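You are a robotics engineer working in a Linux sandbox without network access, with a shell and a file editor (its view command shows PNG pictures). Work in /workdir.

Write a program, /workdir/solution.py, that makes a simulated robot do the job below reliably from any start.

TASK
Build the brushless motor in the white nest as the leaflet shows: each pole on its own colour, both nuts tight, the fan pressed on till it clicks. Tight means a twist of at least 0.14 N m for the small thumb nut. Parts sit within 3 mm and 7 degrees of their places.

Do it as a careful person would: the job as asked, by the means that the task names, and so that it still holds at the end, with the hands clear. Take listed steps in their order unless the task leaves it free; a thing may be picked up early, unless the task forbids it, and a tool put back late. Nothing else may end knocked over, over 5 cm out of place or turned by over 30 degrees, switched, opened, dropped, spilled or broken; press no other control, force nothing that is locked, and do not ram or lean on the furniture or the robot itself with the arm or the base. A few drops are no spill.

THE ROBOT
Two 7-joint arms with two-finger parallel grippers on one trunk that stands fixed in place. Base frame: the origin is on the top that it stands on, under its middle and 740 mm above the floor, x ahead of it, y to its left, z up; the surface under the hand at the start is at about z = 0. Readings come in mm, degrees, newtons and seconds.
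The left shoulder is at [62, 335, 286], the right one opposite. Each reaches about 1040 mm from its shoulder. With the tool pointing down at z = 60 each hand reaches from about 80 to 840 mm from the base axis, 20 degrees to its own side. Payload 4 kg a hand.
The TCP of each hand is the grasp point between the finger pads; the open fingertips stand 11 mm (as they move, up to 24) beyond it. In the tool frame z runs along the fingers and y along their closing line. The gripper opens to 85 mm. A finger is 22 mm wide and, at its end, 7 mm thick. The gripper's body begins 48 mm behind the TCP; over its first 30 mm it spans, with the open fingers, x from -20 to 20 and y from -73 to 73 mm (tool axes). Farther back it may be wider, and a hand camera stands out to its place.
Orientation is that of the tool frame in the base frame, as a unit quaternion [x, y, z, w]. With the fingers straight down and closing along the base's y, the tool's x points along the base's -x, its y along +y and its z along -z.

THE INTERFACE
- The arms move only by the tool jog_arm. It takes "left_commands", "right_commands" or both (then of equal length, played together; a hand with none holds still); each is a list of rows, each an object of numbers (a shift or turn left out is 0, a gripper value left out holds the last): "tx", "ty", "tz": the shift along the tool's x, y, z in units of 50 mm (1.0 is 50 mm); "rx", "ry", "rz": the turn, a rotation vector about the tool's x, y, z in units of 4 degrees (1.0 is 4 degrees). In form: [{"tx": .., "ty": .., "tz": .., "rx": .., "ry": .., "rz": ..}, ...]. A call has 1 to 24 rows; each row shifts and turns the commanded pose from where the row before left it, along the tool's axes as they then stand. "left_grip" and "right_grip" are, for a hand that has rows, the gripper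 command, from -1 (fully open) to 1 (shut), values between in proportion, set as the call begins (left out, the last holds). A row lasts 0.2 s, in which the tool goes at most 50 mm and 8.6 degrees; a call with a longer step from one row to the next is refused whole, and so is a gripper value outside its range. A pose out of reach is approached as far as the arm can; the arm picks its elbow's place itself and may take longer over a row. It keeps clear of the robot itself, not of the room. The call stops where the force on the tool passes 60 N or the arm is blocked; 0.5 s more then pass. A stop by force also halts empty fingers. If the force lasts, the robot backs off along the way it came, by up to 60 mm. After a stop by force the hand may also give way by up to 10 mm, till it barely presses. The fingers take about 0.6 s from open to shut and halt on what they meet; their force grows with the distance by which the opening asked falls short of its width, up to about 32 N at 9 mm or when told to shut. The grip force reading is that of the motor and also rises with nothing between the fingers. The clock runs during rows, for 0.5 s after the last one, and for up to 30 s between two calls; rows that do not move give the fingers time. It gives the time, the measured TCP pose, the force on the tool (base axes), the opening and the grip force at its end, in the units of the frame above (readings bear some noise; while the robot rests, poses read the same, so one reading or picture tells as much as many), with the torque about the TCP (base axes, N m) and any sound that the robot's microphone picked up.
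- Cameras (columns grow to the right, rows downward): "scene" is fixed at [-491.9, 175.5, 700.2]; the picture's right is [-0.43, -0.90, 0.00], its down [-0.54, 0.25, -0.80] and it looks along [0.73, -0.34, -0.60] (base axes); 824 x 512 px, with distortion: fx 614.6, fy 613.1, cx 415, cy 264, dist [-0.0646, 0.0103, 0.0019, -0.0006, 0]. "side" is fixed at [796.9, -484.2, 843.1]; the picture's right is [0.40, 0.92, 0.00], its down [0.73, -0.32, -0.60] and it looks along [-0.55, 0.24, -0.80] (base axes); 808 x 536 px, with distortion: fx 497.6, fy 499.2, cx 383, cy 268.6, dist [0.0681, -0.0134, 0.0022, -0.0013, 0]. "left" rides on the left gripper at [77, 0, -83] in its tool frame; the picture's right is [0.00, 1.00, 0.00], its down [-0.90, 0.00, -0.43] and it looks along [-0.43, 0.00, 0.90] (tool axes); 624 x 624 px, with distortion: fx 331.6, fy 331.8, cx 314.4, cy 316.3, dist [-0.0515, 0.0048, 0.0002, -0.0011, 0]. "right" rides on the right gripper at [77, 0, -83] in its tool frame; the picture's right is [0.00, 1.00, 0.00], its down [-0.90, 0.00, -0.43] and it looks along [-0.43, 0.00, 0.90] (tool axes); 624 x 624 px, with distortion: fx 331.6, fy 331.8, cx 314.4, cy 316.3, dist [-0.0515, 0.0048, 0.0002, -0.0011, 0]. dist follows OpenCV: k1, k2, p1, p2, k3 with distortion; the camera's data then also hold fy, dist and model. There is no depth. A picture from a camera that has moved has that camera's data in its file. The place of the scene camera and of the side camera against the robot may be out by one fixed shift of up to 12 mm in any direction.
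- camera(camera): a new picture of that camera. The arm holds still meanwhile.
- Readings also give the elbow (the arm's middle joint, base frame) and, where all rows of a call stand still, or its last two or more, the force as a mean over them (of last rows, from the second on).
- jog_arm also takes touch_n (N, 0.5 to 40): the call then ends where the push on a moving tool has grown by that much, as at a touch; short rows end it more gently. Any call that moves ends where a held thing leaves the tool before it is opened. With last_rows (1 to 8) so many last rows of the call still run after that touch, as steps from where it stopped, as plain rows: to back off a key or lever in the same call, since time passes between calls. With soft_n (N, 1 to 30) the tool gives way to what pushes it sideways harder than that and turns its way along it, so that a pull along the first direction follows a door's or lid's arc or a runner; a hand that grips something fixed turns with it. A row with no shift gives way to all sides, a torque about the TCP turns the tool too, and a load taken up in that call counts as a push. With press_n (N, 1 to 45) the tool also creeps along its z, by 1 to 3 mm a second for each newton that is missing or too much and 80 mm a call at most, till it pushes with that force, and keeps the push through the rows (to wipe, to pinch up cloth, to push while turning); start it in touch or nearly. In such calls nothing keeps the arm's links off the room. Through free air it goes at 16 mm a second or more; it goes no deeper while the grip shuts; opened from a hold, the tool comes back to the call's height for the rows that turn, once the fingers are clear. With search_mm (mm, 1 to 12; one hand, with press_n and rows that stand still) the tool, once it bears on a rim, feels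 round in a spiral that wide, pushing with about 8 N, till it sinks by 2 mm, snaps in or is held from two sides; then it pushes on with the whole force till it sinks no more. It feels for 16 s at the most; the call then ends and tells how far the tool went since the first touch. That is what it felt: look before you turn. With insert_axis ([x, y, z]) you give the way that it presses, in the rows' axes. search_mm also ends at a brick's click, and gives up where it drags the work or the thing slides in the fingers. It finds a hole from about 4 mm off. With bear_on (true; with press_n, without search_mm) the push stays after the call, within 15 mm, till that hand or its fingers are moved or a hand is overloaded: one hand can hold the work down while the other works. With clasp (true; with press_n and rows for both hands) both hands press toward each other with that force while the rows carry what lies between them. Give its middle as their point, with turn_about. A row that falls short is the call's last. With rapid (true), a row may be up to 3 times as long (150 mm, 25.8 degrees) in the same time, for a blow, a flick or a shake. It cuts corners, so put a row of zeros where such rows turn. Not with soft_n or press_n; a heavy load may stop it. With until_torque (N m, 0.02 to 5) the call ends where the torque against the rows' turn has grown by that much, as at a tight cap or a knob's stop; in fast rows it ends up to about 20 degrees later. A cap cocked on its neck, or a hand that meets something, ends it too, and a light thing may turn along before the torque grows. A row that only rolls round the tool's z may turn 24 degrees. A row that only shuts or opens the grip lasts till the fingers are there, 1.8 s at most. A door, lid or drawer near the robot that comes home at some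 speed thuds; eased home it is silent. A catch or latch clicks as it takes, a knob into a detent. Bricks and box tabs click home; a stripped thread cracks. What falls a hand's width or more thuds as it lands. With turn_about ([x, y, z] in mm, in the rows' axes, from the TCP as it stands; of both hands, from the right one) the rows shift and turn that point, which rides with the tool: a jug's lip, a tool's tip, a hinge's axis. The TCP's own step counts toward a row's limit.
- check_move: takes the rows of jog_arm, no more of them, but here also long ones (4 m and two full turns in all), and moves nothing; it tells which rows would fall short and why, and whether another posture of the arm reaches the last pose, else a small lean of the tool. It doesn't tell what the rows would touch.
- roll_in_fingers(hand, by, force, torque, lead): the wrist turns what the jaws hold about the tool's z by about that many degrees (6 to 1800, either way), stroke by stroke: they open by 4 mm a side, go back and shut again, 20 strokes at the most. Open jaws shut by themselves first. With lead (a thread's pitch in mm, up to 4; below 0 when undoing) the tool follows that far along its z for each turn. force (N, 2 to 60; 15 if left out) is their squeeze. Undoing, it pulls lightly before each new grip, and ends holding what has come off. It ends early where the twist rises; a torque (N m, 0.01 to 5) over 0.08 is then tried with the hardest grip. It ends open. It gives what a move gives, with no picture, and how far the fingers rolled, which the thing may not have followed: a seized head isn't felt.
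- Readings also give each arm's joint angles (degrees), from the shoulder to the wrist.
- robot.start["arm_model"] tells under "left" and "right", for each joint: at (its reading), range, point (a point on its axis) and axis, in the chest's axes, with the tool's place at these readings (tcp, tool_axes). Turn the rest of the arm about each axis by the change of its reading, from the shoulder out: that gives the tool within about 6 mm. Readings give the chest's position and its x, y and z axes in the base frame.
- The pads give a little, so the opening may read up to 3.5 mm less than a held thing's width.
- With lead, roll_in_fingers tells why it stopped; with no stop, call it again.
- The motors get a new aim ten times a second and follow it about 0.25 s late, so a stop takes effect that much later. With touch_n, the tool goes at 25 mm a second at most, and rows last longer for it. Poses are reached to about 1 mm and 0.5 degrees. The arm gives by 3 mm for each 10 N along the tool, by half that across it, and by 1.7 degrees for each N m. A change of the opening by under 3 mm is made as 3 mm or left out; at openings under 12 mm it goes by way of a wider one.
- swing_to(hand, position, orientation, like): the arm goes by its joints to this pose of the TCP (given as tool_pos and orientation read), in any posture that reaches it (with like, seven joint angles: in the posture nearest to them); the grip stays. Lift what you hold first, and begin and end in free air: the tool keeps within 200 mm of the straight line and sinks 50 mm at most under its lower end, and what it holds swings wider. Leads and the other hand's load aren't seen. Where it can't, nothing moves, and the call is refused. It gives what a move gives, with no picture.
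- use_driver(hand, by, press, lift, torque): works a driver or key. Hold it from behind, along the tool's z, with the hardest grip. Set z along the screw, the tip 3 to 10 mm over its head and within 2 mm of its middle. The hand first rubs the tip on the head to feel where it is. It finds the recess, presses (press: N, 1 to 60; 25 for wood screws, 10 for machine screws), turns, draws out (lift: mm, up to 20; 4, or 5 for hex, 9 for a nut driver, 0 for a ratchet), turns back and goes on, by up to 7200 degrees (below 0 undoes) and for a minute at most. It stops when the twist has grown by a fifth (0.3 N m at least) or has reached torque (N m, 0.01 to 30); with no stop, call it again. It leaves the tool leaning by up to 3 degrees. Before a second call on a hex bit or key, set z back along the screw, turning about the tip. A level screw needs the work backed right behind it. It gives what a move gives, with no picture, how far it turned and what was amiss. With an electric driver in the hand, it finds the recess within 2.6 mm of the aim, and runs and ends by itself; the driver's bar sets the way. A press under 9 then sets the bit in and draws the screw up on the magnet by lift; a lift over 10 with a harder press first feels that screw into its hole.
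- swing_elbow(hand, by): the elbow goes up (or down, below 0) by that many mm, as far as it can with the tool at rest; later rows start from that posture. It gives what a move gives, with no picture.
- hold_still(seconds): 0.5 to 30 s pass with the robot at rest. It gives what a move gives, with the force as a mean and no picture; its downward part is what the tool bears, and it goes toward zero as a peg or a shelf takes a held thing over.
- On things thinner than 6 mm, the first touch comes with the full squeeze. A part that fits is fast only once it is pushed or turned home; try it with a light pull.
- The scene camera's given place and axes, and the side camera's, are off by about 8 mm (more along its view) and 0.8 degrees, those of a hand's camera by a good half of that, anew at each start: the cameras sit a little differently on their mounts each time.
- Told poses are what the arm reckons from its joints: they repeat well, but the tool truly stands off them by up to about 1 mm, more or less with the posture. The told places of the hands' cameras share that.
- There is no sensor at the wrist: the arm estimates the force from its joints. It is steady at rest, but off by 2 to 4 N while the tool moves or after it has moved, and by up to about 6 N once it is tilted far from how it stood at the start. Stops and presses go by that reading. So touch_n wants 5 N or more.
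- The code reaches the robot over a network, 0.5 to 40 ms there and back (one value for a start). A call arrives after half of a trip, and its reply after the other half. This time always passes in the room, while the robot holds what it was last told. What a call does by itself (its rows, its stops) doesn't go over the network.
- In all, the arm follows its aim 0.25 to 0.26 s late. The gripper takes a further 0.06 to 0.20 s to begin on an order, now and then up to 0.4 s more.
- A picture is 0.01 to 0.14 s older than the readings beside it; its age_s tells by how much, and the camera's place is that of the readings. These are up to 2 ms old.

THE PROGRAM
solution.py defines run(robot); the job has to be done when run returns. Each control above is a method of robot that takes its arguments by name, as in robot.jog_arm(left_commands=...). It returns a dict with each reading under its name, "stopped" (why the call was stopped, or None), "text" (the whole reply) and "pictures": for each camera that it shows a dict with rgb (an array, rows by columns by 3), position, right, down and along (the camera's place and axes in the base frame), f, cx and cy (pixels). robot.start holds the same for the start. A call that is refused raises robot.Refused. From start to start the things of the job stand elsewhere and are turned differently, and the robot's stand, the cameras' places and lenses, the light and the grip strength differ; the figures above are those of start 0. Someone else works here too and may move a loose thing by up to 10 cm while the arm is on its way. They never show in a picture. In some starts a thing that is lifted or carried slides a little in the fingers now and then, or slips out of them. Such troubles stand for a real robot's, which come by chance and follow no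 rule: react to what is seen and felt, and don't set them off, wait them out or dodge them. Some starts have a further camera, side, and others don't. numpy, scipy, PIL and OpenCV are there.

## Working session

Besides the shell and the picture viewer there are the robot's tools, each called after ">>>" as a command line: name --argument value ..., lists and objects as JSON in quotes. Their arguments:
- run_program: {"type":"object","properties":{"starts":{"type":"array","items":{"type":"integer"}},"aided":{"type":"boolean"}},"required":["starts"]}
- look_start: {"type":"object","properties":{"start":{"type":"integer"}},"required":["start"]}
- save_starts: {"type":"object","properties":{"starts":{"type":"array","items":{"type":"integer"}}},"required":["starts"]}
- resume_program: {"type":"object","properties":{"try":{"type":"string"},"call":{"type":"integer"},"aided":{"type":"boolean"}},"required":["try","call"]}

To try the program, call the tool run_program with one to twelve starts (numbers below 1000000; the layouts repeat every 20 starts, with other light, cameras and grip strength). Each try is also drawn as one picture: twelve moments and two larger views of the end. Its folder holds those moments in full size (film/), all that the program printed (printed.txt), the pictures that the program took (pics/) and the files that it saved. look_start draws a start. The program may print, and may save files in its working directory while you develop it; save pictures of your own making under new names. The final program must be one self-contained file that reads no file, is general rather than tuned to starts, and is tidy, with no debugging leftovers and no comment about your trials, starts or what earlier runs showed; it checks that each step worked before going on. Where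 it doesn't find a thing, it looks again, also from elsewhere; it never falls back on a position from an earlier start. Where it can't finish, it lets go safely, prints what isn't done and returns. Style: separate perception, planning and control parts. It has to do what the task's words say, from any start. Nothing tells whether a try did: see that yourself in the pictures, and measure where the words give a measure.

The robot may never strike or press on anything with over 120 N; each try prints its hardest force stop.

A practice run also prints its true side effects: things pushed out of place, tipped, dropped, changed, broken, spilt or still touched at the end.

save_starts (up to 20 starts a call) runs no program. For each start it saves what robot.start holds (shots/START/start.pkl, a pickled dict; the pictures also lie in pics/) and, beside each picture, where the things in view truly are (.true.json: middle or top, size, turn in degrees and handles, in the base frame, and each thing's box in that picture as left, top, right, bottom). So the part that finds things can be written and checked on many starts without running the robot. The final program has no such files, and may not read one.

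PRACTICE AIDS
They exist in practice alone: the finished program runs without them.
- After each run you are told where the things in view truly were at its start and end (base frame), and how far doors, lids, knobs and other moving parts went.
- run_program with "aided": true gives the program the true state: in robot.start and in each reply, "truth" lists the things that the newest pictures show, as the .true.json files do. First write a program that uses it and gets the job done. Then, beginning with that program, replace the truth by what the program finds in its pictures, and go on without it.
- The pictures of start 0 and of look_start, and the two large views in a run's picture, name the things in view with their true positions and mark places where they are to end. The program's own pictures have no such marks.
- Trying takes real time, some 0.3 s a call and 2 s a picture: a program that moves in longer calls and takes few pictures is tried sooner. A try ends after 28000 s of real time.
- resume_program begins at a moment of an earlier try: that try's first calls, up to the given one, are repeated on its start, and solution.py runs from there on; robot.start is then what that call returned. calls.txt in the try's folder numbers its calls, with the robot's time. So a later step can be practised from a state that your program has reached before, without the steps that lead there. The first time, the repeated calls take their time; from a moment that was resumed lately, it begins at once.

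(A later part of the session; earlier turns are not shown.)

>>> run_program --starts '[60,61,62,63,64,65,66,67,68,69]' --aided true

```text
start 60: the program ran to its end; ended at 95 s after 52 calls; force stops 0; side effects: none; picture: runs/028_start60/film.png
truly, at the start (base frame, mm): front flange middle [158.0, -193.0, 36.0], turned -175.0 degrees; red stator pole middle [679.0, -254.0, 18.0], turned 13.0 degrees; yellow stator pole middle [583.0, -247.0, 18.0], turned 154.0 degrees; blue stator pole middle [549.0, -323.0, 22.0], turned -55.0 degrees; red stator pole middle [402.0, -506.0, 18.0], turned 151.0 degrees; yellow stator pole middle [425.0, -233.0, 22.0], turned -70.0 degrees; blue stator pole middle [337.0, -424.0, 18.0], turned 18.0 degrees; magnet rotor middle [297.0, -21.0, 56.0], turned -45.0 degrees; connection ring middle [95.0, 78.0, 6.0], turned -169.0 degrees; stator housing middle [74.0, 208.0, 24.0], turned -28.0 degrees; rear bearing middle [385.0, -115.0, 4.0], turned -170.0 degrees; rear flange middle [529.0, -182.0, 5.0], turned 175.0 degrees; small thumb nut middle [530.0, -399.0, 7.0], turned 165.0 degrees; small thumb nut middle [226.0, -269.0, 7.0], turned 66.0 degrees; cooling fan middle [72.0, -135.0, 8.0], turned -91.0 degrees; leaflet middle [525.0, 82.0, 133.0], turned -51.0 degrees
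truly, at the end (base frame, mm): front flange middle [158.0, -193.0, 36.0], turned -175.0 degrees; red stator pole middle [679.0, -254.0, 18.0], turned 13.0 degrees; yellow stator pole middle [583.0, -247.0, 18.0], turned 154.0 degrees; blue stator pole middle [549.0, -323.0, 22.0], turned -55.0 degrees; red stator pole middle [402.0, -506.0, 18.0], turned 151.0 degrees; yellow stator pole middle [425.0, -233.0, 22.0], turned -70.0 degrees; blue stator pole middle [337.0, -424.0, 18.0], turned 18.0 degrees; magnet rotor middle [297.0, -21.0, 56.0], turned -45.0 degrees; connection ring middle [95.0, 78.0, 6.0], turned -169.0 degrees; stator housing middle [74.0, 208.0, 24.0], turned -28.0 degrees; rear bearing middle [385.0, -115.0, 4.0], turned -170.0 degrees; rear flange middle [529.0, -182.0, 5.0], turned 175.0 degrees; small thumb nut middle [530.0, -399.0, 7.0], turned 165.0 degrees; small thumb nut middle [226.0, -269.0, 7.0], turned 66.0 degrees; cooling fan middle [72.0, -135.0, 8.0], turned -91.0 degrees; leaflet middle [525.0, 82.0, 133.0], turned -51.0 degrees

start 61: the program ran to its end; ended at 95 s after 52 calls; force stops 0; side effects: none; picture: runs/028_start61/film.png
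truly, at the start (base frame, mm): front flange middle [105.0, 141.0, 36.0], turned 31.0 degrees; red stator pole middle [377.0, -349.0, 18.0], turned 121.0 degrees; yellow stator pole middle [306.0, 70.0, 18.0], turned -144.0 degrees; blue stator pole middle [420.0, -462.0, 18.0], turned 136.0 degrees; red stator pole middle [214.0, -55.0, 18.0], turned -36.0 degrees; yellow stator pole middle [414.0, -173.0, 18.0], turned -56.0 degrees; blue stator pole middle [423.0, -128.0, 18.0], turned 65.0 degrees; magnet rotor middle [395.0, 75.0, 56.0], turned -90.0 degrees; connection ring middle [326.0, 249.0, 6.0], turned -148.0 degrees; stator housing middle [178.0, 243.0, 24.0], turned 161.0 degrees; rear bearing middle [456.0, -55.0, 4.0], turned 125.0 degrees; rear flange middle [463.0, -313.0, 5.0], turned -113.0 degrees; small thumb nut middle [292.0, -447.0, 7.0], turned 172.0 degrees; small thumb nut middle [135.0, -109.0, 7.0], turned 32.0 degrees; cooling fan middle [220.0, 38.0, 8.0], turned 51.0 degrees; leaflet middle [632.0, -22.0, 133.0], turned -99.0 degrees
truly, at the end (base frame, mm): front flange middle [105.0, 141.0, 36.0], turned 31.0 degrees; red stator pole middle [377.0, -349.0, 18.0], turned 121.0 degrees; yellow stator pole middle [306.0, 70.0, 18.0], turned -144.0 degrees; blue stator pole middle [420.0, -462.0, 18.0], turned 136.0 degrees; red stator pole middle [214.0, -55.0, 18.0], turned -36.0 degrees; yellow stator pole middle [414.0, -173.0, 18.0], turned -56.0 degrees; blue stator pole middle [423.0, -128.0, 18.0], turned 65.0 degrees; magnet rotor middle [395.0, 75.0, 56.0], turned -90.0 degrees; connection ring middle [326.0, 249.0, 6.0], turned -148.0 degrees; stator housing middle [178.0, 243.0, 24.0], turned 161.0 degrees; rear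 bearing middle [456.0, -55.0, 4.0], turned 125.0 degrees; rear flange middle [463.0, -313.0, 5.0], turned -113.0 degrees; small thumb nut middle [292.0, -447.0, 7.0], turned 172.0 degrees; small thumb nut middle [135.0, -109.0, 7.0], turned 32.0 degrees; cooling fan middle [220.0, 38.0, 8.0], turned 51.0 degrees; leaflet middle [632.0, -22.0, 133.0], turned -99.0 degrees

start 62: the program ran to its end; ended at 96 s after 52 calls; force stops 0; side effects: none; picture: runs/028_start62/film.png
truly, at the start (base frame, mm): front flange middle [477.0, 319.0, 36.0], turned -78.0 degrees; red stator pole middle [141.0, -343.0, 18.0], turned -30.0 degrees; yellow stator pole middle [334.0, -342.0, 18.0], turned -94.0 degrees; blue stator pole middle [386.0, -36.0, 18.0], turned -52.0 degrees; red stator pole middle [233.0, -44.0, 18.0], turned -80.0 degrees; yellow stator pole middle [423.0, 58.0, 18.0], turned -161.0 degrees; blue stator pole middle [461.0, -113.0, 18.0], turned 39.0 degrees; magnet rotor middle [395.0, 125.0, 56.0], turned -90.0 degrees; connection ring middle [278.0, 288.0, 6.0], turned -51.0 degrees; stator housing middle [210.0, 202.0, 24.0], turned 19.0 degrees; rear bearing middle [455.0, -382.0, 4.0], turned -134.0 degrees; rear flange middle [202.0, -135.0, 5.0], turned -112.0 degrees; small thumb nut middle [282.0, -351.0, 7.0], turned 79.0 degrees; small thumb nut middle [182.0, -253.0, 7.0], turned -38.0 degrees; cooling fan middle [195.0, 39.0, 8.0], turned 143.0 degrees; leaflet middle [596.0, -35.0, 133.0], turned -88.0 degrees
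truly, at the end (base frame, mm): front flange middle [477.0, 319.0, 36.0], turned -78.0 degrees; red stator pole middle [141.0, -343.0, 18.0], turned -30.0 degrees; yellow stator pole middle [334.0, -342.0, 18.0], turned -94.0 degrees; blue stator pole middle [386.0, -36.0, 18.0], turned -52.0 degrees; red stator pole middle [233.0, -44.0, 18.0], turned -80.0 degrees; yellow stator pole middle [423.0, 58.0, 18.0], turned -161.0 degrees; blue stator pole middle [461.0, -113.0, 18.0], turned 39.0 degrees; magnet rotor middle [395.0, 125.0, 56.0], turned -90.0 degrees; connection ring middle [278.0, 288.0, 6.0], turned -51.0 degrees; stator housing middle [210.0, 202.0, 24.0], turned 19.0 degrees; rear bearing middle [455.0, -382.0, 4.0], turned -134.0 degrees; rear flange middle [202.0, -135.0, 5.0], turned -112.0 degrees; small thumb nut middle [282.0, -351.0, 7.0], turned 79.0 degrees; small thumb nut middle [182.0, -253.0, 7.0], turned -38.0 degrees; cooling fan middle [195.0, 39.0, 8.0], turned 143.0 degrees; leaflet middle [596.0, -35.0, 133.0], turned -88.0 degrees

start 63: the program ran to its end; ended at 97 s after 53 calls; force stops 0; side effects: none; picture: runs/028_start63/film.png
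truly, at the start (base frame, mm): front flange middle [210.0, 193.0, 36.0], turned -128.0 degrees; red stator pole middle [232.0, -250.0, 18.0], turned 87.0 degrees; yellow stator pole middle [167.0, -21.0, 18.0], turned -141.0 degrees; blue stator pole middle [466.0, -104.0, 18.0], turned 166.0 degrees; red stator pole middle [256.0, -161.0, 8.0], turned 46.0 degrees; yellow stator pole middle [492.0, -18.0, 18.0], turned -84.0 degrees; blue stator pole middle [304.0, -342.0, 18.0], turned 43.0 degrees; magnet rotor middle [395.0, 175.0, 56.0], turned -90.0 degrees; connection ring middle [443.0, 460.0, 6.0], turned -59.0 degrees; stator housing middle [382.0, 288.0, 24.0], turned 30.0 degrees; rear bearing middle [246.0, -315.0, 4.0], turned -67.0 degrees; rear flange middle [471.0, -266.0, 5.0], turned 8.0 degrees; small thumb nut middle [150.0, -317.0, 7.0], turned 26.0 degrees; small thumb nut middle [426.0, -22.0, 7.0], turned 88.0 degrees; cooling fan middle [259.0, 332.0, 8.0], turned 140.0 degrees; leaflet middle [643.0, -7.0, 133.0], turned -92.0 degrees
truly, at the end (base frame, mm): front flange middle [210.0, 193.0, 36.0], turned -128.0 degrees; red stator pole middle [232.0, -250.0, 18.0], turned 87.0 degrees; yellow stator pole middle [167.0, -21.0, 18.0], turned -141.0 degrees; blue stator pole middle [466.0, -104.0, 18.0], turned 166.0 degrees; red stator pole middle [256.0, -161.0, 8.0], turned 46.0 degrees; yellow stator pole middle [492.0, -18.0, 18.0], turned -84.0 degrees; blue stator pole middle [304.0, -342.0, 18.0], turned 43.0 degrees; magnet rotor middle [395.0, 175.0, 56.0], turned -90.0 degrees; connection ring middle [443.0, 460.0, 6.0], turned -59.0 degrees; stator housing middle [382.0, 288.0, 24.0], turned 30.0 degrees; rear bearing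 middle [246.0, -315.0, 4.0], turned -67.0 degrees; rear flange middle [471.0, -266.0, 5.0], turned 8.0 degrees; small thumb nut middle [150.0, -317.0, 7.0], turned 26.0 degrees; small thumb nut middle [426.0, -22.0, 7.0], turned 88.0 degrees; cooling fan middle [259.0, 332.0, 8.0], turned 140.0 degrees; leaflet middle [643.0, -7.0, 133.0], turned -92.0 degrees

start 64: the program ran to its end; ended at 97 s after 52 calls; force stops 0; side effects: none; picture: runs/028_start64/film.png
truly, at the start (base frame, mm): front flange middle [427.0, 323.0, 36.0], turned -134.0 degrees; red stator pole middle [244.0, -134.0, 6.0], turned 78.0 degrees; yellow stator pole middle [415.0, -16.0, 18.0], turned 139.0 degrees; blue stator pole middle [426.0, -154.0, 18.0], turned 64.0 degrees; red stator pole middle [330.0, -128.0, 22.0], turned -27.0 degrees; yellow stator pole middle [485.0, -186.0, 18.0], turned -63.0 degrees; blue stator pole middle [138.0, 52.0, 18.0], turned -150.0 degrees; magnet rotor middle [395.0, 175.0, 56.0], turned -90.0 degrees; connection ring middle [252.0, 148.0, 6.0], turned -113.0 degrees; stator housing middle [383.0, 450.0, 24.0], turned 144.0 degrees; rear bearing middle [472.0, 28.0, 4.0], turned 20.0 degrees; rear flange middle [268.0, -312.0, 5.0], turned -45.0 degrees; small thumb nut middle [191.0, 105.0, 7.0], turned 1.0 degrees; small thumb nut middle [177.0, -61.0, 7.0], turned 111.0 degrees; cooling fan middle [128.0, 232.0, 8.0], turned 47.0 degrees; leaflet middle [637.0, 6.0, 133.0], turned -97.0 degrees
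truly, at the end (base frame, mm): front flange middle [427.0, 323.0, 36.0], turned -134.0 degrees; red stator pole middle [244.0, -134.0, 6.0], turned 78.0 degrees; yellow stator pole middle [415.0, -16.0, 18.0], turned 139.0 degrees; blue stator pole middle [426.0, -154.0, 18.0], turned 64.0 degrees; red stator pole middle [330.0, -128.0, 22.0], turned -27.0 degrees; yellow stator pole middle [485.0, -186.0, 18.0], turned -63.0 degrees; blue stator pole middle [138.0, 52.0, 18.0], turned -150.0 degrees; magnet rotor middle [395.0, 175.0, 56.0], turned -90.0 degrees; connection ring middle [252.0, 148.0, 6.0], turned -113.0 degrees; stator housing middle [383.0, 450.0, 24.0], turned 144.0 degrees; rear bearing middle [472.0, 28.0, 4.0], turned 20.0 degrees; rear flange middle [268.0, -312.0, 5.0], turned -45.0 degrees; small thumb nut middle [191.0, 105.0, 7.0], turned 1.0 degrees; small thumb nut middle [177.0, -61.0, 7.0], turned 111.0 degrees; cooling fan middle [128.0, 232.0, 8.0], turned 47.0 degrees; leaflet middle [637.0, 6.0, 133.0], turned -97.0 degrees

start 65: the program ran to its end; ended at 98 s after 52 calls; force stops 0; side effects: none; picture: runs/028_start65/film.png
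truly, at the start (base frame, mm): front flange middle [197.0, 489.0, 36.0], turned -140.0 degrees; red stator pole middle [357.0, -182.0, 18.0], turned 38.0 degrees; yellow stator pole middle [228.0, -47.0, 22.0], turned -19.0 degrees; blue stator pole middle [214.0, -233.0, 18.0], turned 177.0 degrees; red stator pole middle [44.0, 74.0, 18.0], turned 103.0 degrees; yellow stator pole middle [62.0, -128.0, 18.0], turned -60.0 degrees; blue stator pole middle [149.0, 133.0, 18.0], turned -69.0 degrees; magnet rotor middle [345.0, 275.0, 56.0], turned -90.0 degrees; connection ring middle [298.0, 500.0, 6.0], turned -100.0 degrees; stator housing middle [394.0, 108.0, 24.0], turned -110.0 degrees; rear bearing middle [165.0, -14.0, 4.0], turned 2.0 degrees; rear flange middle [402.0, -53.0, 5.0], turned -93.0 degrees; small thumb nut middle [116.0, -22.0, 7.0], turned -1.0 degrees; small thumb nut middle [175.0, -240.0, 7.0], turned 91.0 degrees; cooling fan middle [194.0, 316.0, 8.0], turned -52.0 degrees; parts bin middle [655.0, 630.0, 30.0], turned -93.0 degrees
truly, at the end (base frame, mm): front flange middle [197.0, 489.0, 36.0], turned -140.0 degrees; red stator pole middle [357.0, -182.0, 18.0], turned 38.0 degrees; yellow stator pole middle [228.0, -47.0, 22.0], turned -19.0 degrees; blue stator pole middle [214.0, -233.0, 18.0], turned 177.0 degrees; red stator pole middle [44.0, 74.0, 18.0], turned 103.0 degrees; yellow stator pole middle [62.0, -128.0, 18.0], turned -60.0 degrees; blue stator pole middle [149.0, 133.0, 18.0], turned -69.0 degrees; magnet rotor middle [345.0, 275.0, 56.0], turned -90.0 degrees; connection ring middle [298.0, 500.0, 6.0], turned -100.0 degrees; stator housing middle [394.0, 108.0, 24.0], turned -110.0 degrees; rear bearing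 middle [165.0, -14.0, 4.0], turned 2.0 degrees; rear flange middle [402.0, -53.0, 5.0], turned -93.0 degrees; small thumb nut middle [116.0, -22.0, 7.0], turned -1.0 degrees; small thumb nut middle [175.0, -240.0, 7.0], turned 91.0 degrees; cooling fan middle [194.0, 316.0, 8.0], turned -52.0 degrees; leaflet middle [571.0, 122.0, 133.0], turned -82.0 degrees

start 66: the program ran to its end; ended at 96 s after 52 calls; force stops 0; side effects: none; picture: runs/028_start66/film.png
truly, at the start (base frame, mm): front flange middle [295.0, 221.0, 36.0], turned -85.0 degrees; red stator pole middle [398.0, -255.0, 18.0], turned -56.0 degrees; yellow stator pole middle [400.0, -12.0, 18.0], turned 109.0 degrees; blue stator pole middle [270.0, -23.0, 18.0], turned -172.0 degrees; red stator pole middle [309.0, -72.0, 22.0], turned -118.0 degrees; yellow stator pole middle [505.0, -277.0, 18.0], turned 121.0 degrees; blue stator pole middle [175.0, -141.0, 18.0], turned 180.0 degrees; magnet rotor middle [395.0, 175.0, 56.0], turned -90.0 degrees; connection ring middle [167.0, 91.0, 6.0], turned -87.0 degrees; stator housing middle [415.0, 267.0, 24.0], turned 111.0 degrees; rear bearing middle [233.0, -133.0, 4.0], turned -115.0 degrees; rear flange middle [188.0, -51.0, 5.0], turned 59.0 degrees; small thumb nut middle [428.0, -315.0, 7.0], turned 25.0 degrees; small thumb nut middle [289.0, -275.0, 7.0], turned 132.0 degrees; cooling fan middle [383.0, 402.0, 8.0], turned 87.0 degrees; leaflet middle [648.0, 58.0, 133.0], turned -82.0 degrees
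truly, at the end (base frame, mm): front flange middle [295.0, 221.0, 36.0], turned -85.0 degrees; red stator pole middle [398.0, -255.0, 18.0], turned -56.0 degrees; yellow stator pole middle [400.0, -12.0, 18.0], turned 109.0 degrees; blue stator pole middle [270.0, -23.0, 18.0], turned -172.0 degrees; red stator pole middle [309.0, -72.0, 22.0], turned -118.0 degrees; yellow stator pole middle [505.0, -277.0, 18.0], turned 121.0 degrees; blue stator pole middle [175.0, -141.0, 18.0], turned 180.0 degrees; magnet rotor middle [395.0, 175.0, 56.0], turned -90.0 degrees; connection ring middle [167.0, 91.0, 6.0], turned -87.0 degrees; stator housing middle [415.0, 267.0, 24.0], turned 111.0 degrees; rear bearing middle [233.0, -133.0, 4.0], turned -115.0 degrees; rear flange middle [188.0, -51.0, 5.0], turned 59.0 degrees; small thumb nut middle [428.0, -315.0, 7.0], turned 25.0 degrees; small thumb nut middle [289.0, -275.0, 7.0], turned 132.0 degrees; cooling fan middle [383.0, 402.0, 8.0], turned 87.0 degrees; leaflet middle [648.0, 58.0, 133.0], turned -82.0 degrees

start 67: the program ran to its end; ended at 97 s after 52 calls; force stops 0; side effects: none; picture: runs/028_start67/film.png
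truly, at the start (base frame, mm): front flange middle [270.0, 153.0, 36.0], turned 12.0 degrees; red stator pole middle [265.0, -379.0, 18.0], turned 10.0 degrees; yellow stator pole middle [380.0, -46.0, 18.0], turned 1.0 degrees; blue stator pole middle [155.0, -57.0, 18.0], turned 174.0 degrees; red stator pole middle [122.0, 74.0, 18.0], turned -165.0 degrees; yellow stator pole middle [441.0, 106.0, 18.0], turned -136.0 degrees; blue stator pole middle [442.0, 65.0, 18.0], turned -68.0 degrees; magnet rotor middle [395.0, 175.0, 56.0], turned -90.0 degrees; connection ring middle [468.0, 266.0, 6.0], turned 118.0 degrees; stator housing middle [338.0, 337.0, 24.0], turned -133.0 degrees; rear bearing middle [210.0, 9.0, 4.0], turned -111.0 degrees; rear flange middle [427.0, -283.0, 5.0], turned -162.0 degrees; small thumb nut middle [225.0, -274.0, 7.0], turned 73.0 degrees; small thumb nut middle [414.0, -147.0, 7.0], turned 143.0 degrees; cooling fan middle [173.0, 310.0, 8.0], turned -156.0 degrees; leaflet middle [608.0, -9.0, 133.0], turned -88.0 degrees
truly, at the end (base frame, mm): front flange middle [270.0, 153.0, 36.0], turned 12.0 degrees; red stator pole middle [265.0, -379.0, 18.0], turned 10.0 degrees; yellow stator pole middle [380.0, -46.0, 18.0], turned 1.0 degrees; blue stator pole middle [155.0, -57.0, 18.0], turned 174.0 degrees; red stator pole middle [122.0, 74.0, 18.0], turned -165.0 degrees; yellow stator pole middle [441.0, 106.0, 18.0], turned -136.0 degrees; blue stator pole middle [442.0, 65.0, 18.0], turned -68.0 degrees; magnet rotor middle [395.0, 175.0, 56.0], turned -90.0 degrees; connection ring middle [468.0, 266.0, 6.0], turned 118.0 degrees; stator housing middle [338.0, 337.0, 24.0], turned -133.0 degrees; rear bearing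 middle [210.0, 9.0, 4.0], turned -111.0 degrees; rear flange middle [427.0, -283.0, 5.0], turned -162.0 degrees; small thumb nut middle [225.0, -274.0, 7.0], turned 73.0 degrees; small thumb nut middle [414.0, -147.0, 7.0], turned 143.0 degrees; cooling fan middle [173.0, 310.0, 8.0], turned -156.0 degrees; leaflet middle [608.0, -9.0, 133.0], turned -88.0 degrees

start 68: the program ran to its end; ended at 96 s after 51 calls; force stops 0; side effects: none; picture: runs/028_start68/film.png
truly, at the start (base frame, mm): front flange middle [486.0, 400.0, 36.0], turned 84.0 degrees; red stator pole middle [262.0, -256.0, 18.0], turned 150.0 degrees; yellow stator pole middle [116.0, -232.0, 18.0], turned -173.0 degrees; blue stator pole middle [121.0, -105.0, 18.0], turned -37.0 degrees; red stator pole middle [287.0, 150.0, 18.0], turned 132.0 degrees; yellow stator pole middle [382.0, -269.0, 18.0], turned 95.0 degrees; blue stator pole middle [172.0, -191.0, 18.0], turned -120.0 degrees; magnet rotor middle [395.0, 175.0, 56.0], turned -90.0 degrees; connection ring middle [381.0, -25.0, 6.0], turned -91.0 degrees; stator housing middle [327.0, 399.0, 24.0], turned 155.0 degrees; rear bearing middle [439.0, -230.0, 4.0], turned -43.0 degrees; rear flange middle [473.0, -111.0, 5.0], turned -162.0 degrees; small thumb nut middle [432.0, 59.0, 7.0], turned -81.0 degrees; small thumb nut middle [137.0, -40.0, 7.0], turned -45.0 degrees; cooling fan middle [262.0, 227.0, 8.0], turned -33.0 degrees; leaflet middle [642.0, -11.0, 133.0], turned -91.0 degrees
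truly, at the end (base frame, mm): front flange middle [486.0, 400.0, 36.0], turned 84.0 degrees; red stator pole middle [262.0, -256.0, 18.0], turned 150.0 degrees; yellow stator pole middle [116.0, -232.0, 18.0], turned -173.0 degrees; blue stator pole middle [121.0, -105.0, 18.0], turned -37.0 degrees; red stator pole middle [287.0, 150.0, 18.0], turned 132.0 degrees; yellow stator pole middle [382.0, -269.0, 18.0], turned 95.0 degrees; blue stator pole middle [172.0, -191.0, 18.0], turned -120.0 degrees; magnet rotor middle [395.0, 175.0, 56.0], turned -90.0 degrees; connection ring middle [381.0, -25.0, 6.0], turned -91.0 degrees; stator housing middle [327.0, 399.0, 24.0], turned 155.0 degrees; rear bearing middle [439.0, -230.0, 4.0], turned -43.0 degrees; rear flange middle [473.0, -111.0, 5.0], turned -162.0 degrees; small thumb nut middle [432.0, 59.0, 7.0], turned -81.0 degrees; small thumb nut middle [137.0, -40.0, 7.0], turned -45.0 degrees; cooling fan middle [262.0, 227.0, 8.0], turned -33.0 degrees; leaflet middle [642.0, -11.0, 133.0], turned -91.0 degrees

start 69: the program ran to its end; ended at 95 s after 52 calls; force stops 0; side effects: none; picture: runs/028_start69/film.png
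truly, at the start (base frame, mm): front flange middle [315.0, 349.0, 36.0], turned 18.0 degrees; red stator pole middle [227.0, -133.0, 18.0], turned -91.0 degrees; yellow stator pole middle [368.0, -309.0, 22.0], turned -40.0 degrees; blue stator pole middle [436.0, -49.0, 18.0], turned -49.0 degrees; red stator pole middle [389.0, -110.0, 18.0], turned -38.0 degrees; yellow stator pole middle [179.0, -203.0, 18.0], turned 47.0 degrees; blue stator pole middle [383.0, -53.0, 18.0], turned -159.0 degrees; magnet rotor middle [395.0, 75.0, 56.0], turned -90.0 degrees; connection ring middle [312.0, 215.0, 6.0], turned -99.0 degrees; stator housing middle [163.0, -14.0, 24.0], turned 106.0 degrees; rear bearing middle [246.0, 163.0, 4.0], turned -178.0 degrees; rear flange middle [558.0, -313.0, 5.0], turned -71.0 degrees; small thumb nut middle [199.0, -362.0, 7.0], turned 86.0 degrees; small thumb nut middle [164.0, -271.0, 7.0], turned -76.0 degrees; cooling fan middle [412.0, 300.0, 8.0], turned 68.0 degrees; leaflet middle [610.0, 77.0, 133.0], turned -96.0 degrees
truly, at the end (base frame, mm): front flange middle [315.0, 349.0, 36.0], turned 18.0 degrees; red stator pole middle [227.0, -133.0, 18.0], turned -91.0 degrees; yellow stator pole middle [368.0, -309.0, 22.0], turned -40.0 degrees; blue stator pole middle [436.0, -49.0, 18.0], turned -49.0 degrees; red stator pole middle [389.0, -110.0, 18.0], turned -38.0 degrees; yellow stator pole middle [179.0, -203.0, 18.0], turned 47.0 degrees; blue stator pole middle [383.0, -53.0, 18.0], turned -159.0 degrees; magnet rotor middle [395.0, 75.0, 56.0], turned -90.0 degrees; connection ring middle [312.0, 215.0, 6.0], turned -99.0 degrees; stator housing middle [163.0, -14.0, 24.0], turned 106.0 degrees; rear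 bearing middle [246.0, 163.0, 4.0], turned -178.0 degrees; rear flange middle [558.0, -313.0, 5.0], turned -71.0 degrees; small thumb nut middle [199.0, -362.0, 7.0], turned 86.0 degrees; small thumb nut middle [164.0, -271.0, 7.0], turned -76.0 degrees; cooling fan middle [412.0, 300.0, 8.0], turned 68.0 degrees; leaflet middle [610.0, 77.0, 133.0], turned -96.0 degrees
```

>>> run_program --starts '[70,71,72,73,74,75,76,77,78,79]' --aided true

```text
start 70: the program ran to its end; ended at 95 s after 52 calls; force stops 0; side effects: none; picture: runs/029_start70/film.png
truly, at the start (base frame, mm): front flange middle [416.0, 261.0, 36.0], turned 105.0 degrees; red stator pole middle [526.0, -181.0, 18.0], turned -68.0 degrees; yellow stator pole middle [233.0, -96.0, 18.0], turned 134.0 degrees; blue stator pole middle [185.0, -360.0, 18.0], turned 31.0 degrees; red stator pole middle [430.0, -246.0, 18.0], turned 91.0 degrees; yellow stator pole middle [252.0, 121.0, 18.0], turned -118.0 degrees; blue stator pole middle [148.0, 3.0, 18.0], turned 73.0 degrees; magnet rotor middle [395.0, 125.0, 56.0], turned -90.0 degrees; connection ring middle [445.0, -33.0, 6.0], turned -64.0 degrees; stator housing middle [125.0, 69.0, 24.0], turned 47.0 degrees; rear bearing middle [496.0, -290.0, 4.0], turned -23.0 degrees; rear flange middle [455.0, -159.0, 5.0], turned -82.0 degrees; small thumb nut middle [314.0, -396.0, 7.0], turned 25.0 degrees; small thumb nut middle [302.0, -349.0, 7.0], turned 52.0 degrees; cooling fan middle [293.0, 336.0, 8.0], turned -90.0 degrees; parts bin middle [705.0, -480.0, 30.0], turned -87.0 degrees
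truly, at the end (base frame, mm): front flange middle [416.0, 261.0, 36.0], turned 105.0 degrees; red stator pole middle [526.0, -181.0, 18.0], turned -68.0 degrees; yellow stator pole middle [233.0, -96.0, 18.0], turned 134.0 degrees; blue stator pole middle [185.0, -360.0, 18.0], turned 31.0 degrees; red stator pole middle [430.0, -246.0, 18.0], turned 91.0 degrees; yellow stator pole middle [252.0, 121.0, 18.0], turned -118.0 degrees; blue stator pole middle [148.0, 3.0, 18.0], turned 73.0 degrees; magnet rotor middle [395.0, 125.0, 56.0], turned -90.0 degrees; connection ring middle [445.0, -33.0, 6.0], turned -64.0 degrees; stator housing middle [125.0, 69.0, 24.0], turned 47.0 degrees; rear bearing middle [496.0, -290.0, 4.0], turned -23.0 degrees; rear flange middle [455.0, -159.0, 5.0], turned -82.0 degrees; small thumb nut middle [314.0, -396.0, 7.0], turned 25.0 degrees; small thumb nut middle [302.0, -349.0, 7.0], turned 52.0 degrees; cooling fan middle [293.0, 336.0, 8.0], turned -90.0 degrees; leaflet middle [627.0, 80.0, 133.0], turned -96.0 degrees

start 71: the program ran to its end; ended at 97 s after 52 calls; force stops 0; side effects: none; picture: runs/029_start71/film.png
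truly, at the start (base frame, mm): front flange middle [225.0, 163.0, 36.0], turned 63.0 degrees; red stator pole middle [257.0, -32.0, 6.0], turned 168.0 degrees; yellow stator pole middle [451.0, 206.0, 18.0], turned -18.0 degrees; blue stator pole middle [464.0, 40.0, 18.0], turned -112.0 degrees; red stator pole middle [428.0, -7.0, 18.0], turned 138.0 degrees; yellow stator pole middle [407.0, 48.0, 18.0], turned -35.0 degrees; blue stator pole middle [133.0, 35.0, 18.0], turned -66.0 degrees; magnet rotor middle [395.0, 175.0, 56.0], turned -90.0 degrees; connection ring middle [392.0, 340.0, 6.0], turned -46.0 degrees; stator housing middle [171.0, 333.0, 24.0], turned -79.0 degrees; rear bearing middle [312.0, 182.0, 4.0], turned -61.0 degrees; rear flange middle [437.0, -288.0, 5.0], turned -123.0 degrees; small thumb nut middle [105.0, -208.0, 7.0], turned -100.0 degrees; small thumb nut middle [399.0, -119.0, 7.0], turned 29.0 degrees; cooling fan middle [289.0, 265.0, 8.0], turned 57.0 degrees; leaflet middle [625.0, -49.0, 133.0], turned -90.0 degrees
truly, at the end (base frame, mm): front flange middle [225.0, 163.0, 36.0], turned 63.0 degrees; red stator pole middle [257.0, -32.0, 6.0], turned 168.0 degrees; yellow stator pole middle [451.0, 206.0, 18.0], turned -18.0 degrees; blue stator pole middle [464.0, 40.0, 18.0], turned -112.0 degrees; red stator pole middle [428.0, -7.0, 18.0], turned 138.0 degrees; yellow stator pole middle [407.0, 48.0, 18.0], turned -35.0 degrees; blue stator pole middle [133.0, 35.0, 18.0], turned -66.0 degrees; magnet rotor middle [395.0, 175.0, 56.0], turned -90.0 degrees; connection ring middle [392.0, 340.0, 6.0], turned -46.0 degrees; stator housing middle [171.0, 333.0, 24.0], turned -79.0 degrees; rear bearing middle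 [312.0, 182.0, 4.0], turned -61.0 degrees; rear flange middle [437.0, -288.0, 5.0], turned -123.0 degrees; small thumb nut middle [105.0, -208.0, 7.0], turned -100.0 degrees; small thumb nut middle [399.0, -119.0, 7.0], turned 29.0 degrees; cooling fan middle [289.0, 265.0, 8.0], turned 57.0 degrees; leaflet middle [625.0, -49.0, 133.0], turned -90.0 degrees

start 72: the program ran to its end; ended at 96 s after 52 calls; force stops 0; side effects: none; picture: runs/029_start72/film.png
truly, at the start (base frame, mm): front flange middle [173.0, 223.0, 36.0], turned 49.0 degrees; red stator pole middle [462.0, -319.0, 18.0], turned 159.0 degrees; yellow stator pole middle [241.0, -351.0, 18.0], turned 60.0 degrees; blue stator pole middle [169.0, -26.0, 18.0], turned -155.0 degrees; red stator pole middle [400.0, -429.0, 18.0], turned 9.0 degrees; yellow stator pole middle [67.0, -228.0, 18.0], turned -33.0 degrees; blue stator pole middle [345.0, -123.0, 18.0], turned 131.0 degrees; magnet rotor middle [395.0, 75.0, 56.0], turned -90.0 degrees; connection ring middle [407.0, 274.0, 6.0], turned 134.0 degrees; stator housing middle [447.0, -11.0, 24.0], turned -153.0 degrees; rear bearing middle [179.0, -228.0, 4.0], turned 107.0 degrees; rear flange middle [272.0, 73.0, 5.0], turned -18.0 degrees; small thumb nut middle [444.0, -83.0, 7.0], turned 96.0 degrees; small thumb nut middle [453.0, -186.0, 7.0], turned 95.0 degrees; cooling fan middle [351.0, 354.0, 8.0], turned 42.0 degrees; leaflet middle [618.0, 59.0, 133.0], turned -96.0 degrees
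truly, at the end (base frame, mm): front flange middle [173.0, 223.0, 36.0], turned 49.0 degrees; red stator pole middle [462.0, -319.0, 18.0], turned 159.0 degrees; yellow stator pole middle [241.0, -351.0, 18.0], turned 60.0 degrees; blue stator pole middle [169.0, -26.0, 18.0], turned -155.0 degrees; red stator pole middle [400.0, -429.0, 18.0], turned 9.0 degrees; yellow stator pole middle [67.0, -228.0, 18.0], turned -33.0 degrees; blue stator pole middle [345.0, -123.0, 18.0], turned 131.0 degrees; magnet rotor middle [395.0, 75.0, 56.0], turned -90.0 degrees; connection ring middle [407.0, 274.0, 6.0], turned 134.0 degrees; stator housing middle [447.0, -11.0, 24.0], turned -153.0 degrees; rear bearing middle [179.0, -228.0, 4.0], turned 107.0 degrees; rear flange middle [272.0, 73.0, 5.0], turned -18.0 degrees; small thumb nut middle [444.0, -83.0, 7.0], turned 96.0 degrees; small thumb nut middle [453.0, -186.0, 7.0], turned 95.0 degrees; cooling fan middle [351.0, 354.0, 8.0], turned 42.0 degrees; leaflet middle [618.0, 59.0, 133.0], turned -96.0 degrees

start 73: the program ran to its end; ended at 97 s after 52 calls; force stops 0; side effects: none; picture: runs/029_start73/film.png
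truly, at the start (base frame, mm): front flange middle [307.0, 49.0, 36.0], turned -148.0 degrees; red stator pole middle [25.0, -260.0, 18.0], turned 22.0 degrees; yellow stator pole middle [107.0, 56.0, 18.0], turned -25.0 degrees; blue stator pole middle [229.0, -114.0, 22.0], turned 110.0 degrees; red stator pole middle [297.0, -52.0, 6.0], turned -76.0 degrees; yellow stator pole middle [139.0, 9.0, 18.0], turned -33.0 degrees; blue stator pole middle [35.0, -155.0, 18.0], turned 142.0 degrees; magnet rotor middle [295.0, 175.0, 56.0], turned -90.0 degrees; connection ring middle [242.0, 261.0, 6.0], turned 104.0 degrees; stator housing middle [335.0, 292.0, 24.0], turned 29.0 degrees; rear flange middle [354.0, -295.0, 5.0], turned 138.0 degrees; small thumb nut middle [129.0, -171.0, 7.0], turned -36.0 degrees; small thumb nut middle [110.0, -102.0, 7.0], turned 73.0 degrees; cooling fan middle [-25.0, 273.0, 8.0], turned 130.0 degrees; leaflet middle [522.0, 0.0, 133.0], turned -97.0 degrees; parts bin middle [605.0, -430.0, 30.0], turned -87.0 degrees
truly, at the end (base frame, mm): front flange middle [307.0, 49.0, 36.0], turned -148.0 degrees; red stator pole middle [25.0, -260.0, 18.0], turned 22.0 degrees; yellow stator pole middle [107.0, 56.0, 18.0], turned -25.0 degrees; blue stator pole middle [229.0, -114.0, 22.0], turned 110.0 degrees; red stator pole middle [297.0, -52.0, 6.0], turned -76.0 degrees; yellow stator pole middle [139.0, 9.0, 18.0], turned -33.0 degrees; blue stator pole middle [35.0, -155.0, 18.0], turned 142.0 degrees; magnet rotor middle [295.0, 175.0, 56.0], turned -90.0 degrees; connection ring middle [242.0, 261.0, 6.0], turned 104.0 degrees; stator housing middle [335.0, 292.0, 24.0], turned 29.0 degrees; rear bearing middle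 [39.0, 81.0, 4.0], turned 41.0 degrees; rear flange middle [354.0, -295.0, 5.0], turned 138.0 degrees; small thumb nut middle [129.0, -171.0, 7.0], turned -36.0 degrees; small thumb nut middle [110.0, -102.0, 7.0], turned 73.0 degrees; cooling fan middle [-25.0, 273.0, 8.0], turned 130.0 degrees; leaflet middle [522.0, 0.0, 133.0], turned -97.0 degrees

start 74: the program ran to its end; ended at 96 s after 52 calls; force stops 0; side effects: none; picture: runs/029_start74/film.png
truly, at the start (base frame, mm): front flange middle [375.0, 300.0, 36.0], turned -21.0 degrees; red stator pole middle [313.0, -338.0, 18.0], turned 81.0 degrees; yellow stator pole middle [420.0, 32.0, 18.0], turned -75.0 degrees; blue stator pole middle [277.0, -284.0, 18.0], turned 29.0 degrees; red stator pole middle [439.0, -225.0, 18.0], turned -102.0 degrees; yellow stator pole middle [247.0, -109.0, 6.0], turned 5.0 degrees; blue stator pole middle [404.0, -129.0, 18.0], turned -155.0 degrees; magnet rotor middle [395.0, 175.0, 56.0], turned -90.0 degrees; connection ring middle [190.0, 93.0, 6.0], turned -4.0 degrees; stator housing middle [365.0, 456.0, 24.0], turned -3.0 degrees; rear bearing middle [314.0, 181.0, 4.0], turned 28.0 degrees; rear flange middle [188.0, -247.0, 5.0], turned 1.0 degrees; small thumb nut middle [189.0, 8.0, 7.0], turned 4.0 degrees; small thumb nut middle [216.0, -82.0, 7.0], turned 51.0 degrees; cooling fan middle [208.0, 236.0, 8.0], turned 4.0 degrees; leaflet middle [638.0, 73.0, 133.0], turned -77.0 degrees
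truly, at the end (base frame, mm): front flange middle [375.0, 300.0, 36.0], turned -21.0 degrees; red stator pole middle [313.0, -338.0, 18.0], turned 81.0 degrees; yellow stator pole middle [420.0, 32.0, 18.0], turned -75.0 degrees; blue stator pole middle [277.0, -284.0, 18.0], turned 29.0 degrees; red stator pole middle [439.0, -225.0, 18.0], turned -102.0 degrees; yellow stator pole middle [247.0, -109.0, 6.0], turned 5.0 degrees; blue stator pole middle [404.0, -129.0, 18.0], turned -155.0 degrees; magnet rotor middle [395.0, 175.0, 56.0], turned -90.0 degrees; connection ring middle [190.0, 93.0, 6.0], turned -4.0 degrees; stator housing middle [365.0, 456.0, 24.0], turned -3.0 degrees; rear bearing middle [314.0, 181.0, 4.0], turned 28.0 degrees; rear flange middle [188.0, -247.0, 5.0], turned 1.0 degrees; small thumb nut middle [189.0, 8.0, 7.0], turned 4.0 degrees; small thumb nut middle [216.0, -82.0, 7.0], turned 51.0 degrees; cooling fan middle [208.0, 236.0, 8.0], turned 4.0 degrees; leaflet middle [638.0, 73.0, 133.0], turned -77.0 degrees

start 75: the program ran to its end; ended at 95 s after 53 calls; force stops 0; side effects: none; picture: runs/029_start75/film.png
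truly, at the start (base frame, mm): front flange middle [96.0, 55.0, 36.0], turned 83.0 degrees; red stator pole middle [328.0, -57.0, 18.0], turned -101.0 degrees; yellow stator pole middle [225.0, 141.0, 18.0], turned -174.0 degrees; blue stator pole middle [468.0, -230.0, 18.0], turned 25.0 degrees; red stator pole middle [374.0, -162.0, 18.0], turned 104.0 degrees; yellow stator pole middle [225.0, -189.0, 22.0], turned -126.0 degrees; blue stator pole middle [164.0, -72.0, 18.0], turned 110.0 degrees; magnet rotor middle [345.0, 125.0, 56.0], turned -90.0 degrees; connection ring middle [201.0, 347.0, 6.0], turned 136.0 degrees; stator housing middle [154.0, 211.0, 24.0], turned -71.0 degrees; rear bearing middle [285.0, 110.0, 4.0], turned -94.0 degrees; rear flange middle [333.0, -348.0, 5.0], turned 141.0 degrees; small thumb nut middle [213.0, -323.0, 7.0], turned 50.0 degrees; small thumb nut middle [391.0, -95.0, 7.0], turned -43.0 degrees; cooling fan middle [281.0, 421.0, 8.0], turned 78.0 degrees; leaflet middle [578.0, 32.0, 133.0], turned -104.0 degrees
truly, at the end (base frame, mm): front flange middle [96.0, 55.0, 36.0], turned 83.0 degrees; red stator pole middle [328.0, -57.0, 18.0], turned -101.0 degrees; yellow stator pole middle [225.0, 141.0, 18.0], turned -174.0 degrees; blue stator pole middle [468.0, -230.0, 18.0], turned 25.0 degrees; red stator pole middle [374.0, -162.0, 18.0], turned 104.0 degrees; yellow stator pole middle [225.0, -189.0, 22.0], turned -126.0 degrees; blue stator pole middle [164.0, -72.0, 18.0], turned 110.0 degrees; magnet rotor middle [345.0, 125.0, 56.0], turned -90.0 degrees; connection ring middle [201.0, 347.0, 6.0], turned 136.0 degrees; stator housing middle [154.0, 211.0, 24.0], turned -71.0 degrees; rear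 bearing middle [285.0, 110.0, 4.0], turned -94.0 degrees; rear flange middle [333.0, -348.0, 5.0], turned 141.0 degrees; small thumb nut middle [213.0, -323.0, 7.0], turned 50.0 degrees; small thumb nut middle [391.0, -95.0, 7.0], turned -43.0 degrees; cooling fan middle [281.0, 421.0, 8.0], turned 78.0 degrees; leaflet middle [578.0, 32.0, 133.0], turned -104.0 degrees

start 76: the program ran to its end; ended at 99 s after 52 calls; force stops 0; side effects: none; picture: runs/029_start76/film.png
truly, at the start (base frame, mm): front flange middle [276.0, 154.0, 36.0], turned 41.0 degrees; red stator pole middle [117.0, -230.0, 18.0], turned -133.0 degrees; yellow stator pole middle [-60.0, -149.0, 18.0], turned 142.0 degrees; blue stator pole middle [144.0, 132.0, 18.0], turned -156.0 degrees; red stator pole middle [-85.0, 38.0, 18.0], turned 99.0 degrees; yellow stator pole middle [240.0, -133.0, 18.0], turned 153.0 degrees; blue stator pole middle [23.0, -218.0, 18.0], turned 170.0 degrees; magnet rotor middle [332.0, 57.0, 56.0], turned -135.0 degrees; connection ring middle [435.0, 26.0, 6.0], turned -68.0 degrees; stator housing middle [401.0, 245.0, 24.0], turned -111.0 degrees; rear bearing middle [217.0, -47.0, 4.0], turned -90.0 degrees; rear flange middle [-129.0, -244.0, 5.0], turned 150.0 degrees; small thumb nut middle [42.0, 63.0, 7.0], turned 35.0 degrees; small thumb nut middle [108.0, 91.0, 7.0], turned -147.0 degrees; cooling fan middle [375.0, 366.0, 8.0], turned 178.0 degrees; leaflet middle [458.0, -167.0, 133.0], turned -137.0 degrees
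truly, at the end (base frame, mm): front flange middle [276.0, 154.0, 36.0], turned 41.0 degrees; red stator pole middle [117.0, -230.0, 18.0], turned -133.0 degrees; yellow stator pole middle [-60.0, -149.0, 18.0], turned 142.0 degrees; blue stator pole middle [144.0, 132.0, 18.0], turned -156.0 degrees; red stator pole middle [-85.0, 38.0, 18.0], turned 99.0 degrees; yellow stator pole middle [240.0, -133.0, 18.0], turned 153.0 degrees; blue stator pole middle [23.0, -218.0, 18.0], turned 170.0 degrees; magnet rotor middle [332.0, 57.0, 56.0], turned -135.0 degrees; connection ring middle [435.0, 26.0, 6.0], turned -68.0 degrees; stator housing middle [401.0, 245.0, 24.0], turned -111.0 degrees; rear bearing middle [217.0, -47.0, 4.0], turned -90.0 degrees; rear flange middle [-129.0, -244.0, 5.0], turned 150.0 degrees; small thumb nut middle [42.0, 63.0, 7.0], turned 35.0 degrees; small thumb nut middle [108.0, 91.0, 7.0], turned -147.0 degrees; cooling fan middle [375.0, 366.0, 8.0], turned 178.0 degrees; parts bin middle [124.0, -590.0, 30.0], turned -132.0 degrees

start 77: the program ran to its end; ended at 97 s after 52 calls; force stops 0; side effects: none; picture: runs/029_start77/film.png
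truly, at the start (base frame, mm): front flange middle [392.0, 106.0, 36.0], turned -49.0 degrees; red stator pole middle [94.0, -77.0, 18.0], turned -101.0 degrees; yellow stator pole middle [422.0, -169.0, 18.0], turned -98.0 degrees; blue stator pole middle [381.0, 28.0, 18.0], turned 174.0 degrees; red stator pole middle [160.0, 146.0, 18.0], turned -115.0 degrees; yellow stator pole middle [285.0, 16.0, 6.0], turned 37.0 degrees; blue stator pole middle [196.0, -300.0, 18.0], turned 77.0 degrees; magnet rotor middle [345.0, 225.0, 56.0], turned -90.0 degrees; connection ring middle [273.0, 501.0, 6.0], turned -117.0 degrees; stator housing middle [272.0, 289.0, 24.0], turned 0.0 degrees; rear bearing middle [216.0, -237.0, 4.0], turned 124.0 degrees; rear flange middle [385.0, -85.0, 5.0], turned -90.0 degrees; small thumb nut middle [406.0, -252.0, 7.0], turned 128.0 degrees; small thumb nut middle [105.0, -172.0, 7.0], turned 48.0 degrees; cooling fan middle [386.0, 329.0, 8.0], turned -161.0 degrees; leaflet middle [575.0, 148.0, 133.0], turned -96.0 degrees
truly, at the end (base frame, mm): front flange middle [392.0, 106.0, 36.0], turned -49.0 degrees; red stator pole middle [94.0, -77.0, 18.0], turned -101.0 degrees; yellow stator pole middle [422.0, -169.0, 18.0], turned -98.0 degrees; blue stator pole middle [381.0, 28.0, 18.0], turned 174.0 degrees; red stator pole middle [160.0, 146.0, 18.0], turned -115.0 degrees; yellow stator pole middle [285.0, 16.0, 6.0], turned 37.0 degrees; blue stator pole middle [196.0, -300.0, 18.0], turned 77.0 degrees; magnet rotor middle [345.0, 225.0, 56.0], turned -90.0 degrees; connection ring middle [273.0, 501.0, 6.0], turned -117.0 degrees; stator housing middle [272.0, 289.0, 24.0], turned 0.0 degrees; rear bearing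 middle [216.0, -237.0, 4.0], turned 124.0 degrees; rear flange middle [385.0, -85.0, 5.0], turned -90.0 degrees; small thumb nut middle [406.0, -252.0, 7.0], turned 128.0 degrees; small thumb nut middle [105.0, -172.0, 7.0], turned 48.0 degrees; cooling fan middle [386.0, 329.0, 8.0], turned -161.0 degrees; leaflet middle [575.0, 148.0, 133.0], turned -96.0 degrees

start 78: the program ran to its end; ended at 96 s after 52 calls; force stops 0; side effects: none; picture: runs/029_start78/film.png
truly, at the start (base frame, mm): front flange middle [124.0, 66.0, 36.0], turned 110.0 degrees; red stator pole middle [436.0, -91.0, 18.0], turned -54.0 degrees; yellow stator pole middle [467.0, -57.0, 18.0], turned 92.0 degrees; blue stator pole middle [172.0, -77.0, 18.0], turned 53.0 degrees; red stator pole middle [266.0, -120.0, 18.0], turned -147.0 degrees; yellow stator pole middle [235.0, -79.0, 18.0], turned -145.0 degrees; blue stator pole middle [364.0, -62.0, 18.0], turned -69.0 degrees; magnet rotor middle [395.0, 75.0, 56.0], turned -90.0 degrees; connection ring middle [568.0, 139.0, 6.0], turned -128.0 degrees; stator housing middle [344.0, 235.0, 24.0], turned 180.0 degrees; rear bearing middle [279.0, -385.0, 4.0], turned -162.0 degrees; rear flange middle [167.0, -247.0, 5.0], turned -90.0 degrees; small thumb nut middle [454.0, -209.0, 7.0], turned 124.0 degrees; small thumb nut middle [476.0, -119.0, 7.0], turned 178.0 degrees; cooling fan middle [439.0, 238.0, 8.0], turned 119.0 degrees; leaflet middle [614.0, -129.0, 133.0], turned -94.0 degrees
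truly, at the end (base frame, mm): front flange middle [124.0, 66.0, 36.0], turned 110.0 degrees; red stator pole middle [436.0, -91.0, 18.0], turned -54.0 degrees; yellow stator pole middle [467.0, -57.0, 18.0], turned 92.0 degrees; blue stator pole middle [172.0, -77.0, 18.0], turned 53.0 degrees; red stator pole middle [266.0, -120.0, 18.0], turned -147.0 degrees; yellow stator pole middle [235.0, -79.0, 18.0], turned -145.0 degrees; blue stator pole middle [364.0, -62.0, 18.0], turned -69.0 degrees; magnet rotor middle [395.0, 75.0, 56.0], turned -90.0 degrees; connection ring middle [568.0, 139.0, 6.0], turned -128.0 degrees; stator housing middle [344.0, 235.0, 24.0], turned 180.0 degrees; rear bearing middle [279.0, -385.0, 4.0], turned -162.0 degrees; rear flange middle [167.0, -247.0, 5.0], turned -90.0 degrees; small thumb nut middle [454.0, -209.0, 7.0], turned 124.0 degrees; small thumb nut middle [476.0, -119.0, 7.0], turned 178.0 degrees; cooling fan middle [439.0, 238.0, 8.0], turned 119.0 degrees; leaflet middle [614.0, -129.0, 133.0], turned -94.0 degrees

start 79: the program ran to its end; ended at 95 s after 52 calls; force stops 0; side effects: none; picture: runs/029_start79/film.png
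truly, at the start (base frame, mm): front flange middle [427.0, 10.0, 36.0], turned 77.0 degrees; red stator pole middle [193.0, 12.0, 18.0], turned 31.0 degrees; yellow stator pole middle [414.0, -277.0, 18.0], turned 173.0 degrees; blue stator pole middle [392.0, 91.0, 18.0], turned -111.0 degrees; red stator pole middle [136.0, -36.0, 18.0], turned -108.0 degrees; yellow stator pole middle [475.0, 120.0, 18.0], turned 66.0 degrees; blue stator pole middle [226.0, -34.0, 18.0], turned 142.0 degrees; magnet rotor middle [395.0, 175.0, 56.0], turned -90.0 degrees; connection ring middle [459.0, 177.0, 6.0], turned 107.0 degrees; stator housing middle [195.0, 298.0, 24.0], turned -143.0 degrees; rear bearing middle [471.0, 270.0, 4.0], turned -56.0 degrees; rear flange middle [417.0, -342.0, 5.0], turned 8.0 degrees; small thumb nut middle [198.0, -226.0, 7.0], turned -177.0 degrees; small thumb nut middle [449.0, -139.0, 7.0], turned 160.0 degrees; cooling fan middle [242.0, 407.0, 8.0], turned -171.0 degrees; leaflet middle [623.0, 89.0, 133.0], turned -96.0 degrees
truly, at the end (base frame, mm): front flange middle [427.0, 10.0, 36.0], turned 77.0 degrees; red stator pole middle [193.0, 12.0, 18.0], turned 31.0 degrees; yellow stator pole middle [414.0, -277.0, 18.0], turned 173.0 degrees; blue stator pole middle [392.0, 91.0, 18.0], turned -111.0 degrees; red stator pole middle [136.0, -36.0, 18.0], turned -108.0 degrees; yellow stator pole middle [475.0, 120.0, 18.0], turned 66.0 degrees; blue stator pole middle [226.0, -34.0, 18.0], turned 142.0 degrees; magnet rotor middle [395.0, 175.0, 56.0], turned -90.0 degrees; connection ring middle [459.0, 177.0, 6.0], turned 107.0 degrees; stator housing middle [195.0, 298.0, 24.0], turned -143.0 degrees; rear bearing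 middle [471.0, 270.0, 4.0], turned -56.0 degrees; rear flange middle [417.0, -342.0, 5.0], turned 8.0 degrees; small thumb nut middle [198.0, -226.0, 7.0], turned -177.0 degrees; small thumb nut middle [449.0, -139.0, 7.0], turned 160.0 degrees; cooling fan middle [242.0, 407.0, 8.0], turned -171.0 degrees; leaflet middle [623.0, 89.0, 133.0], turned -96.0 degrees
```

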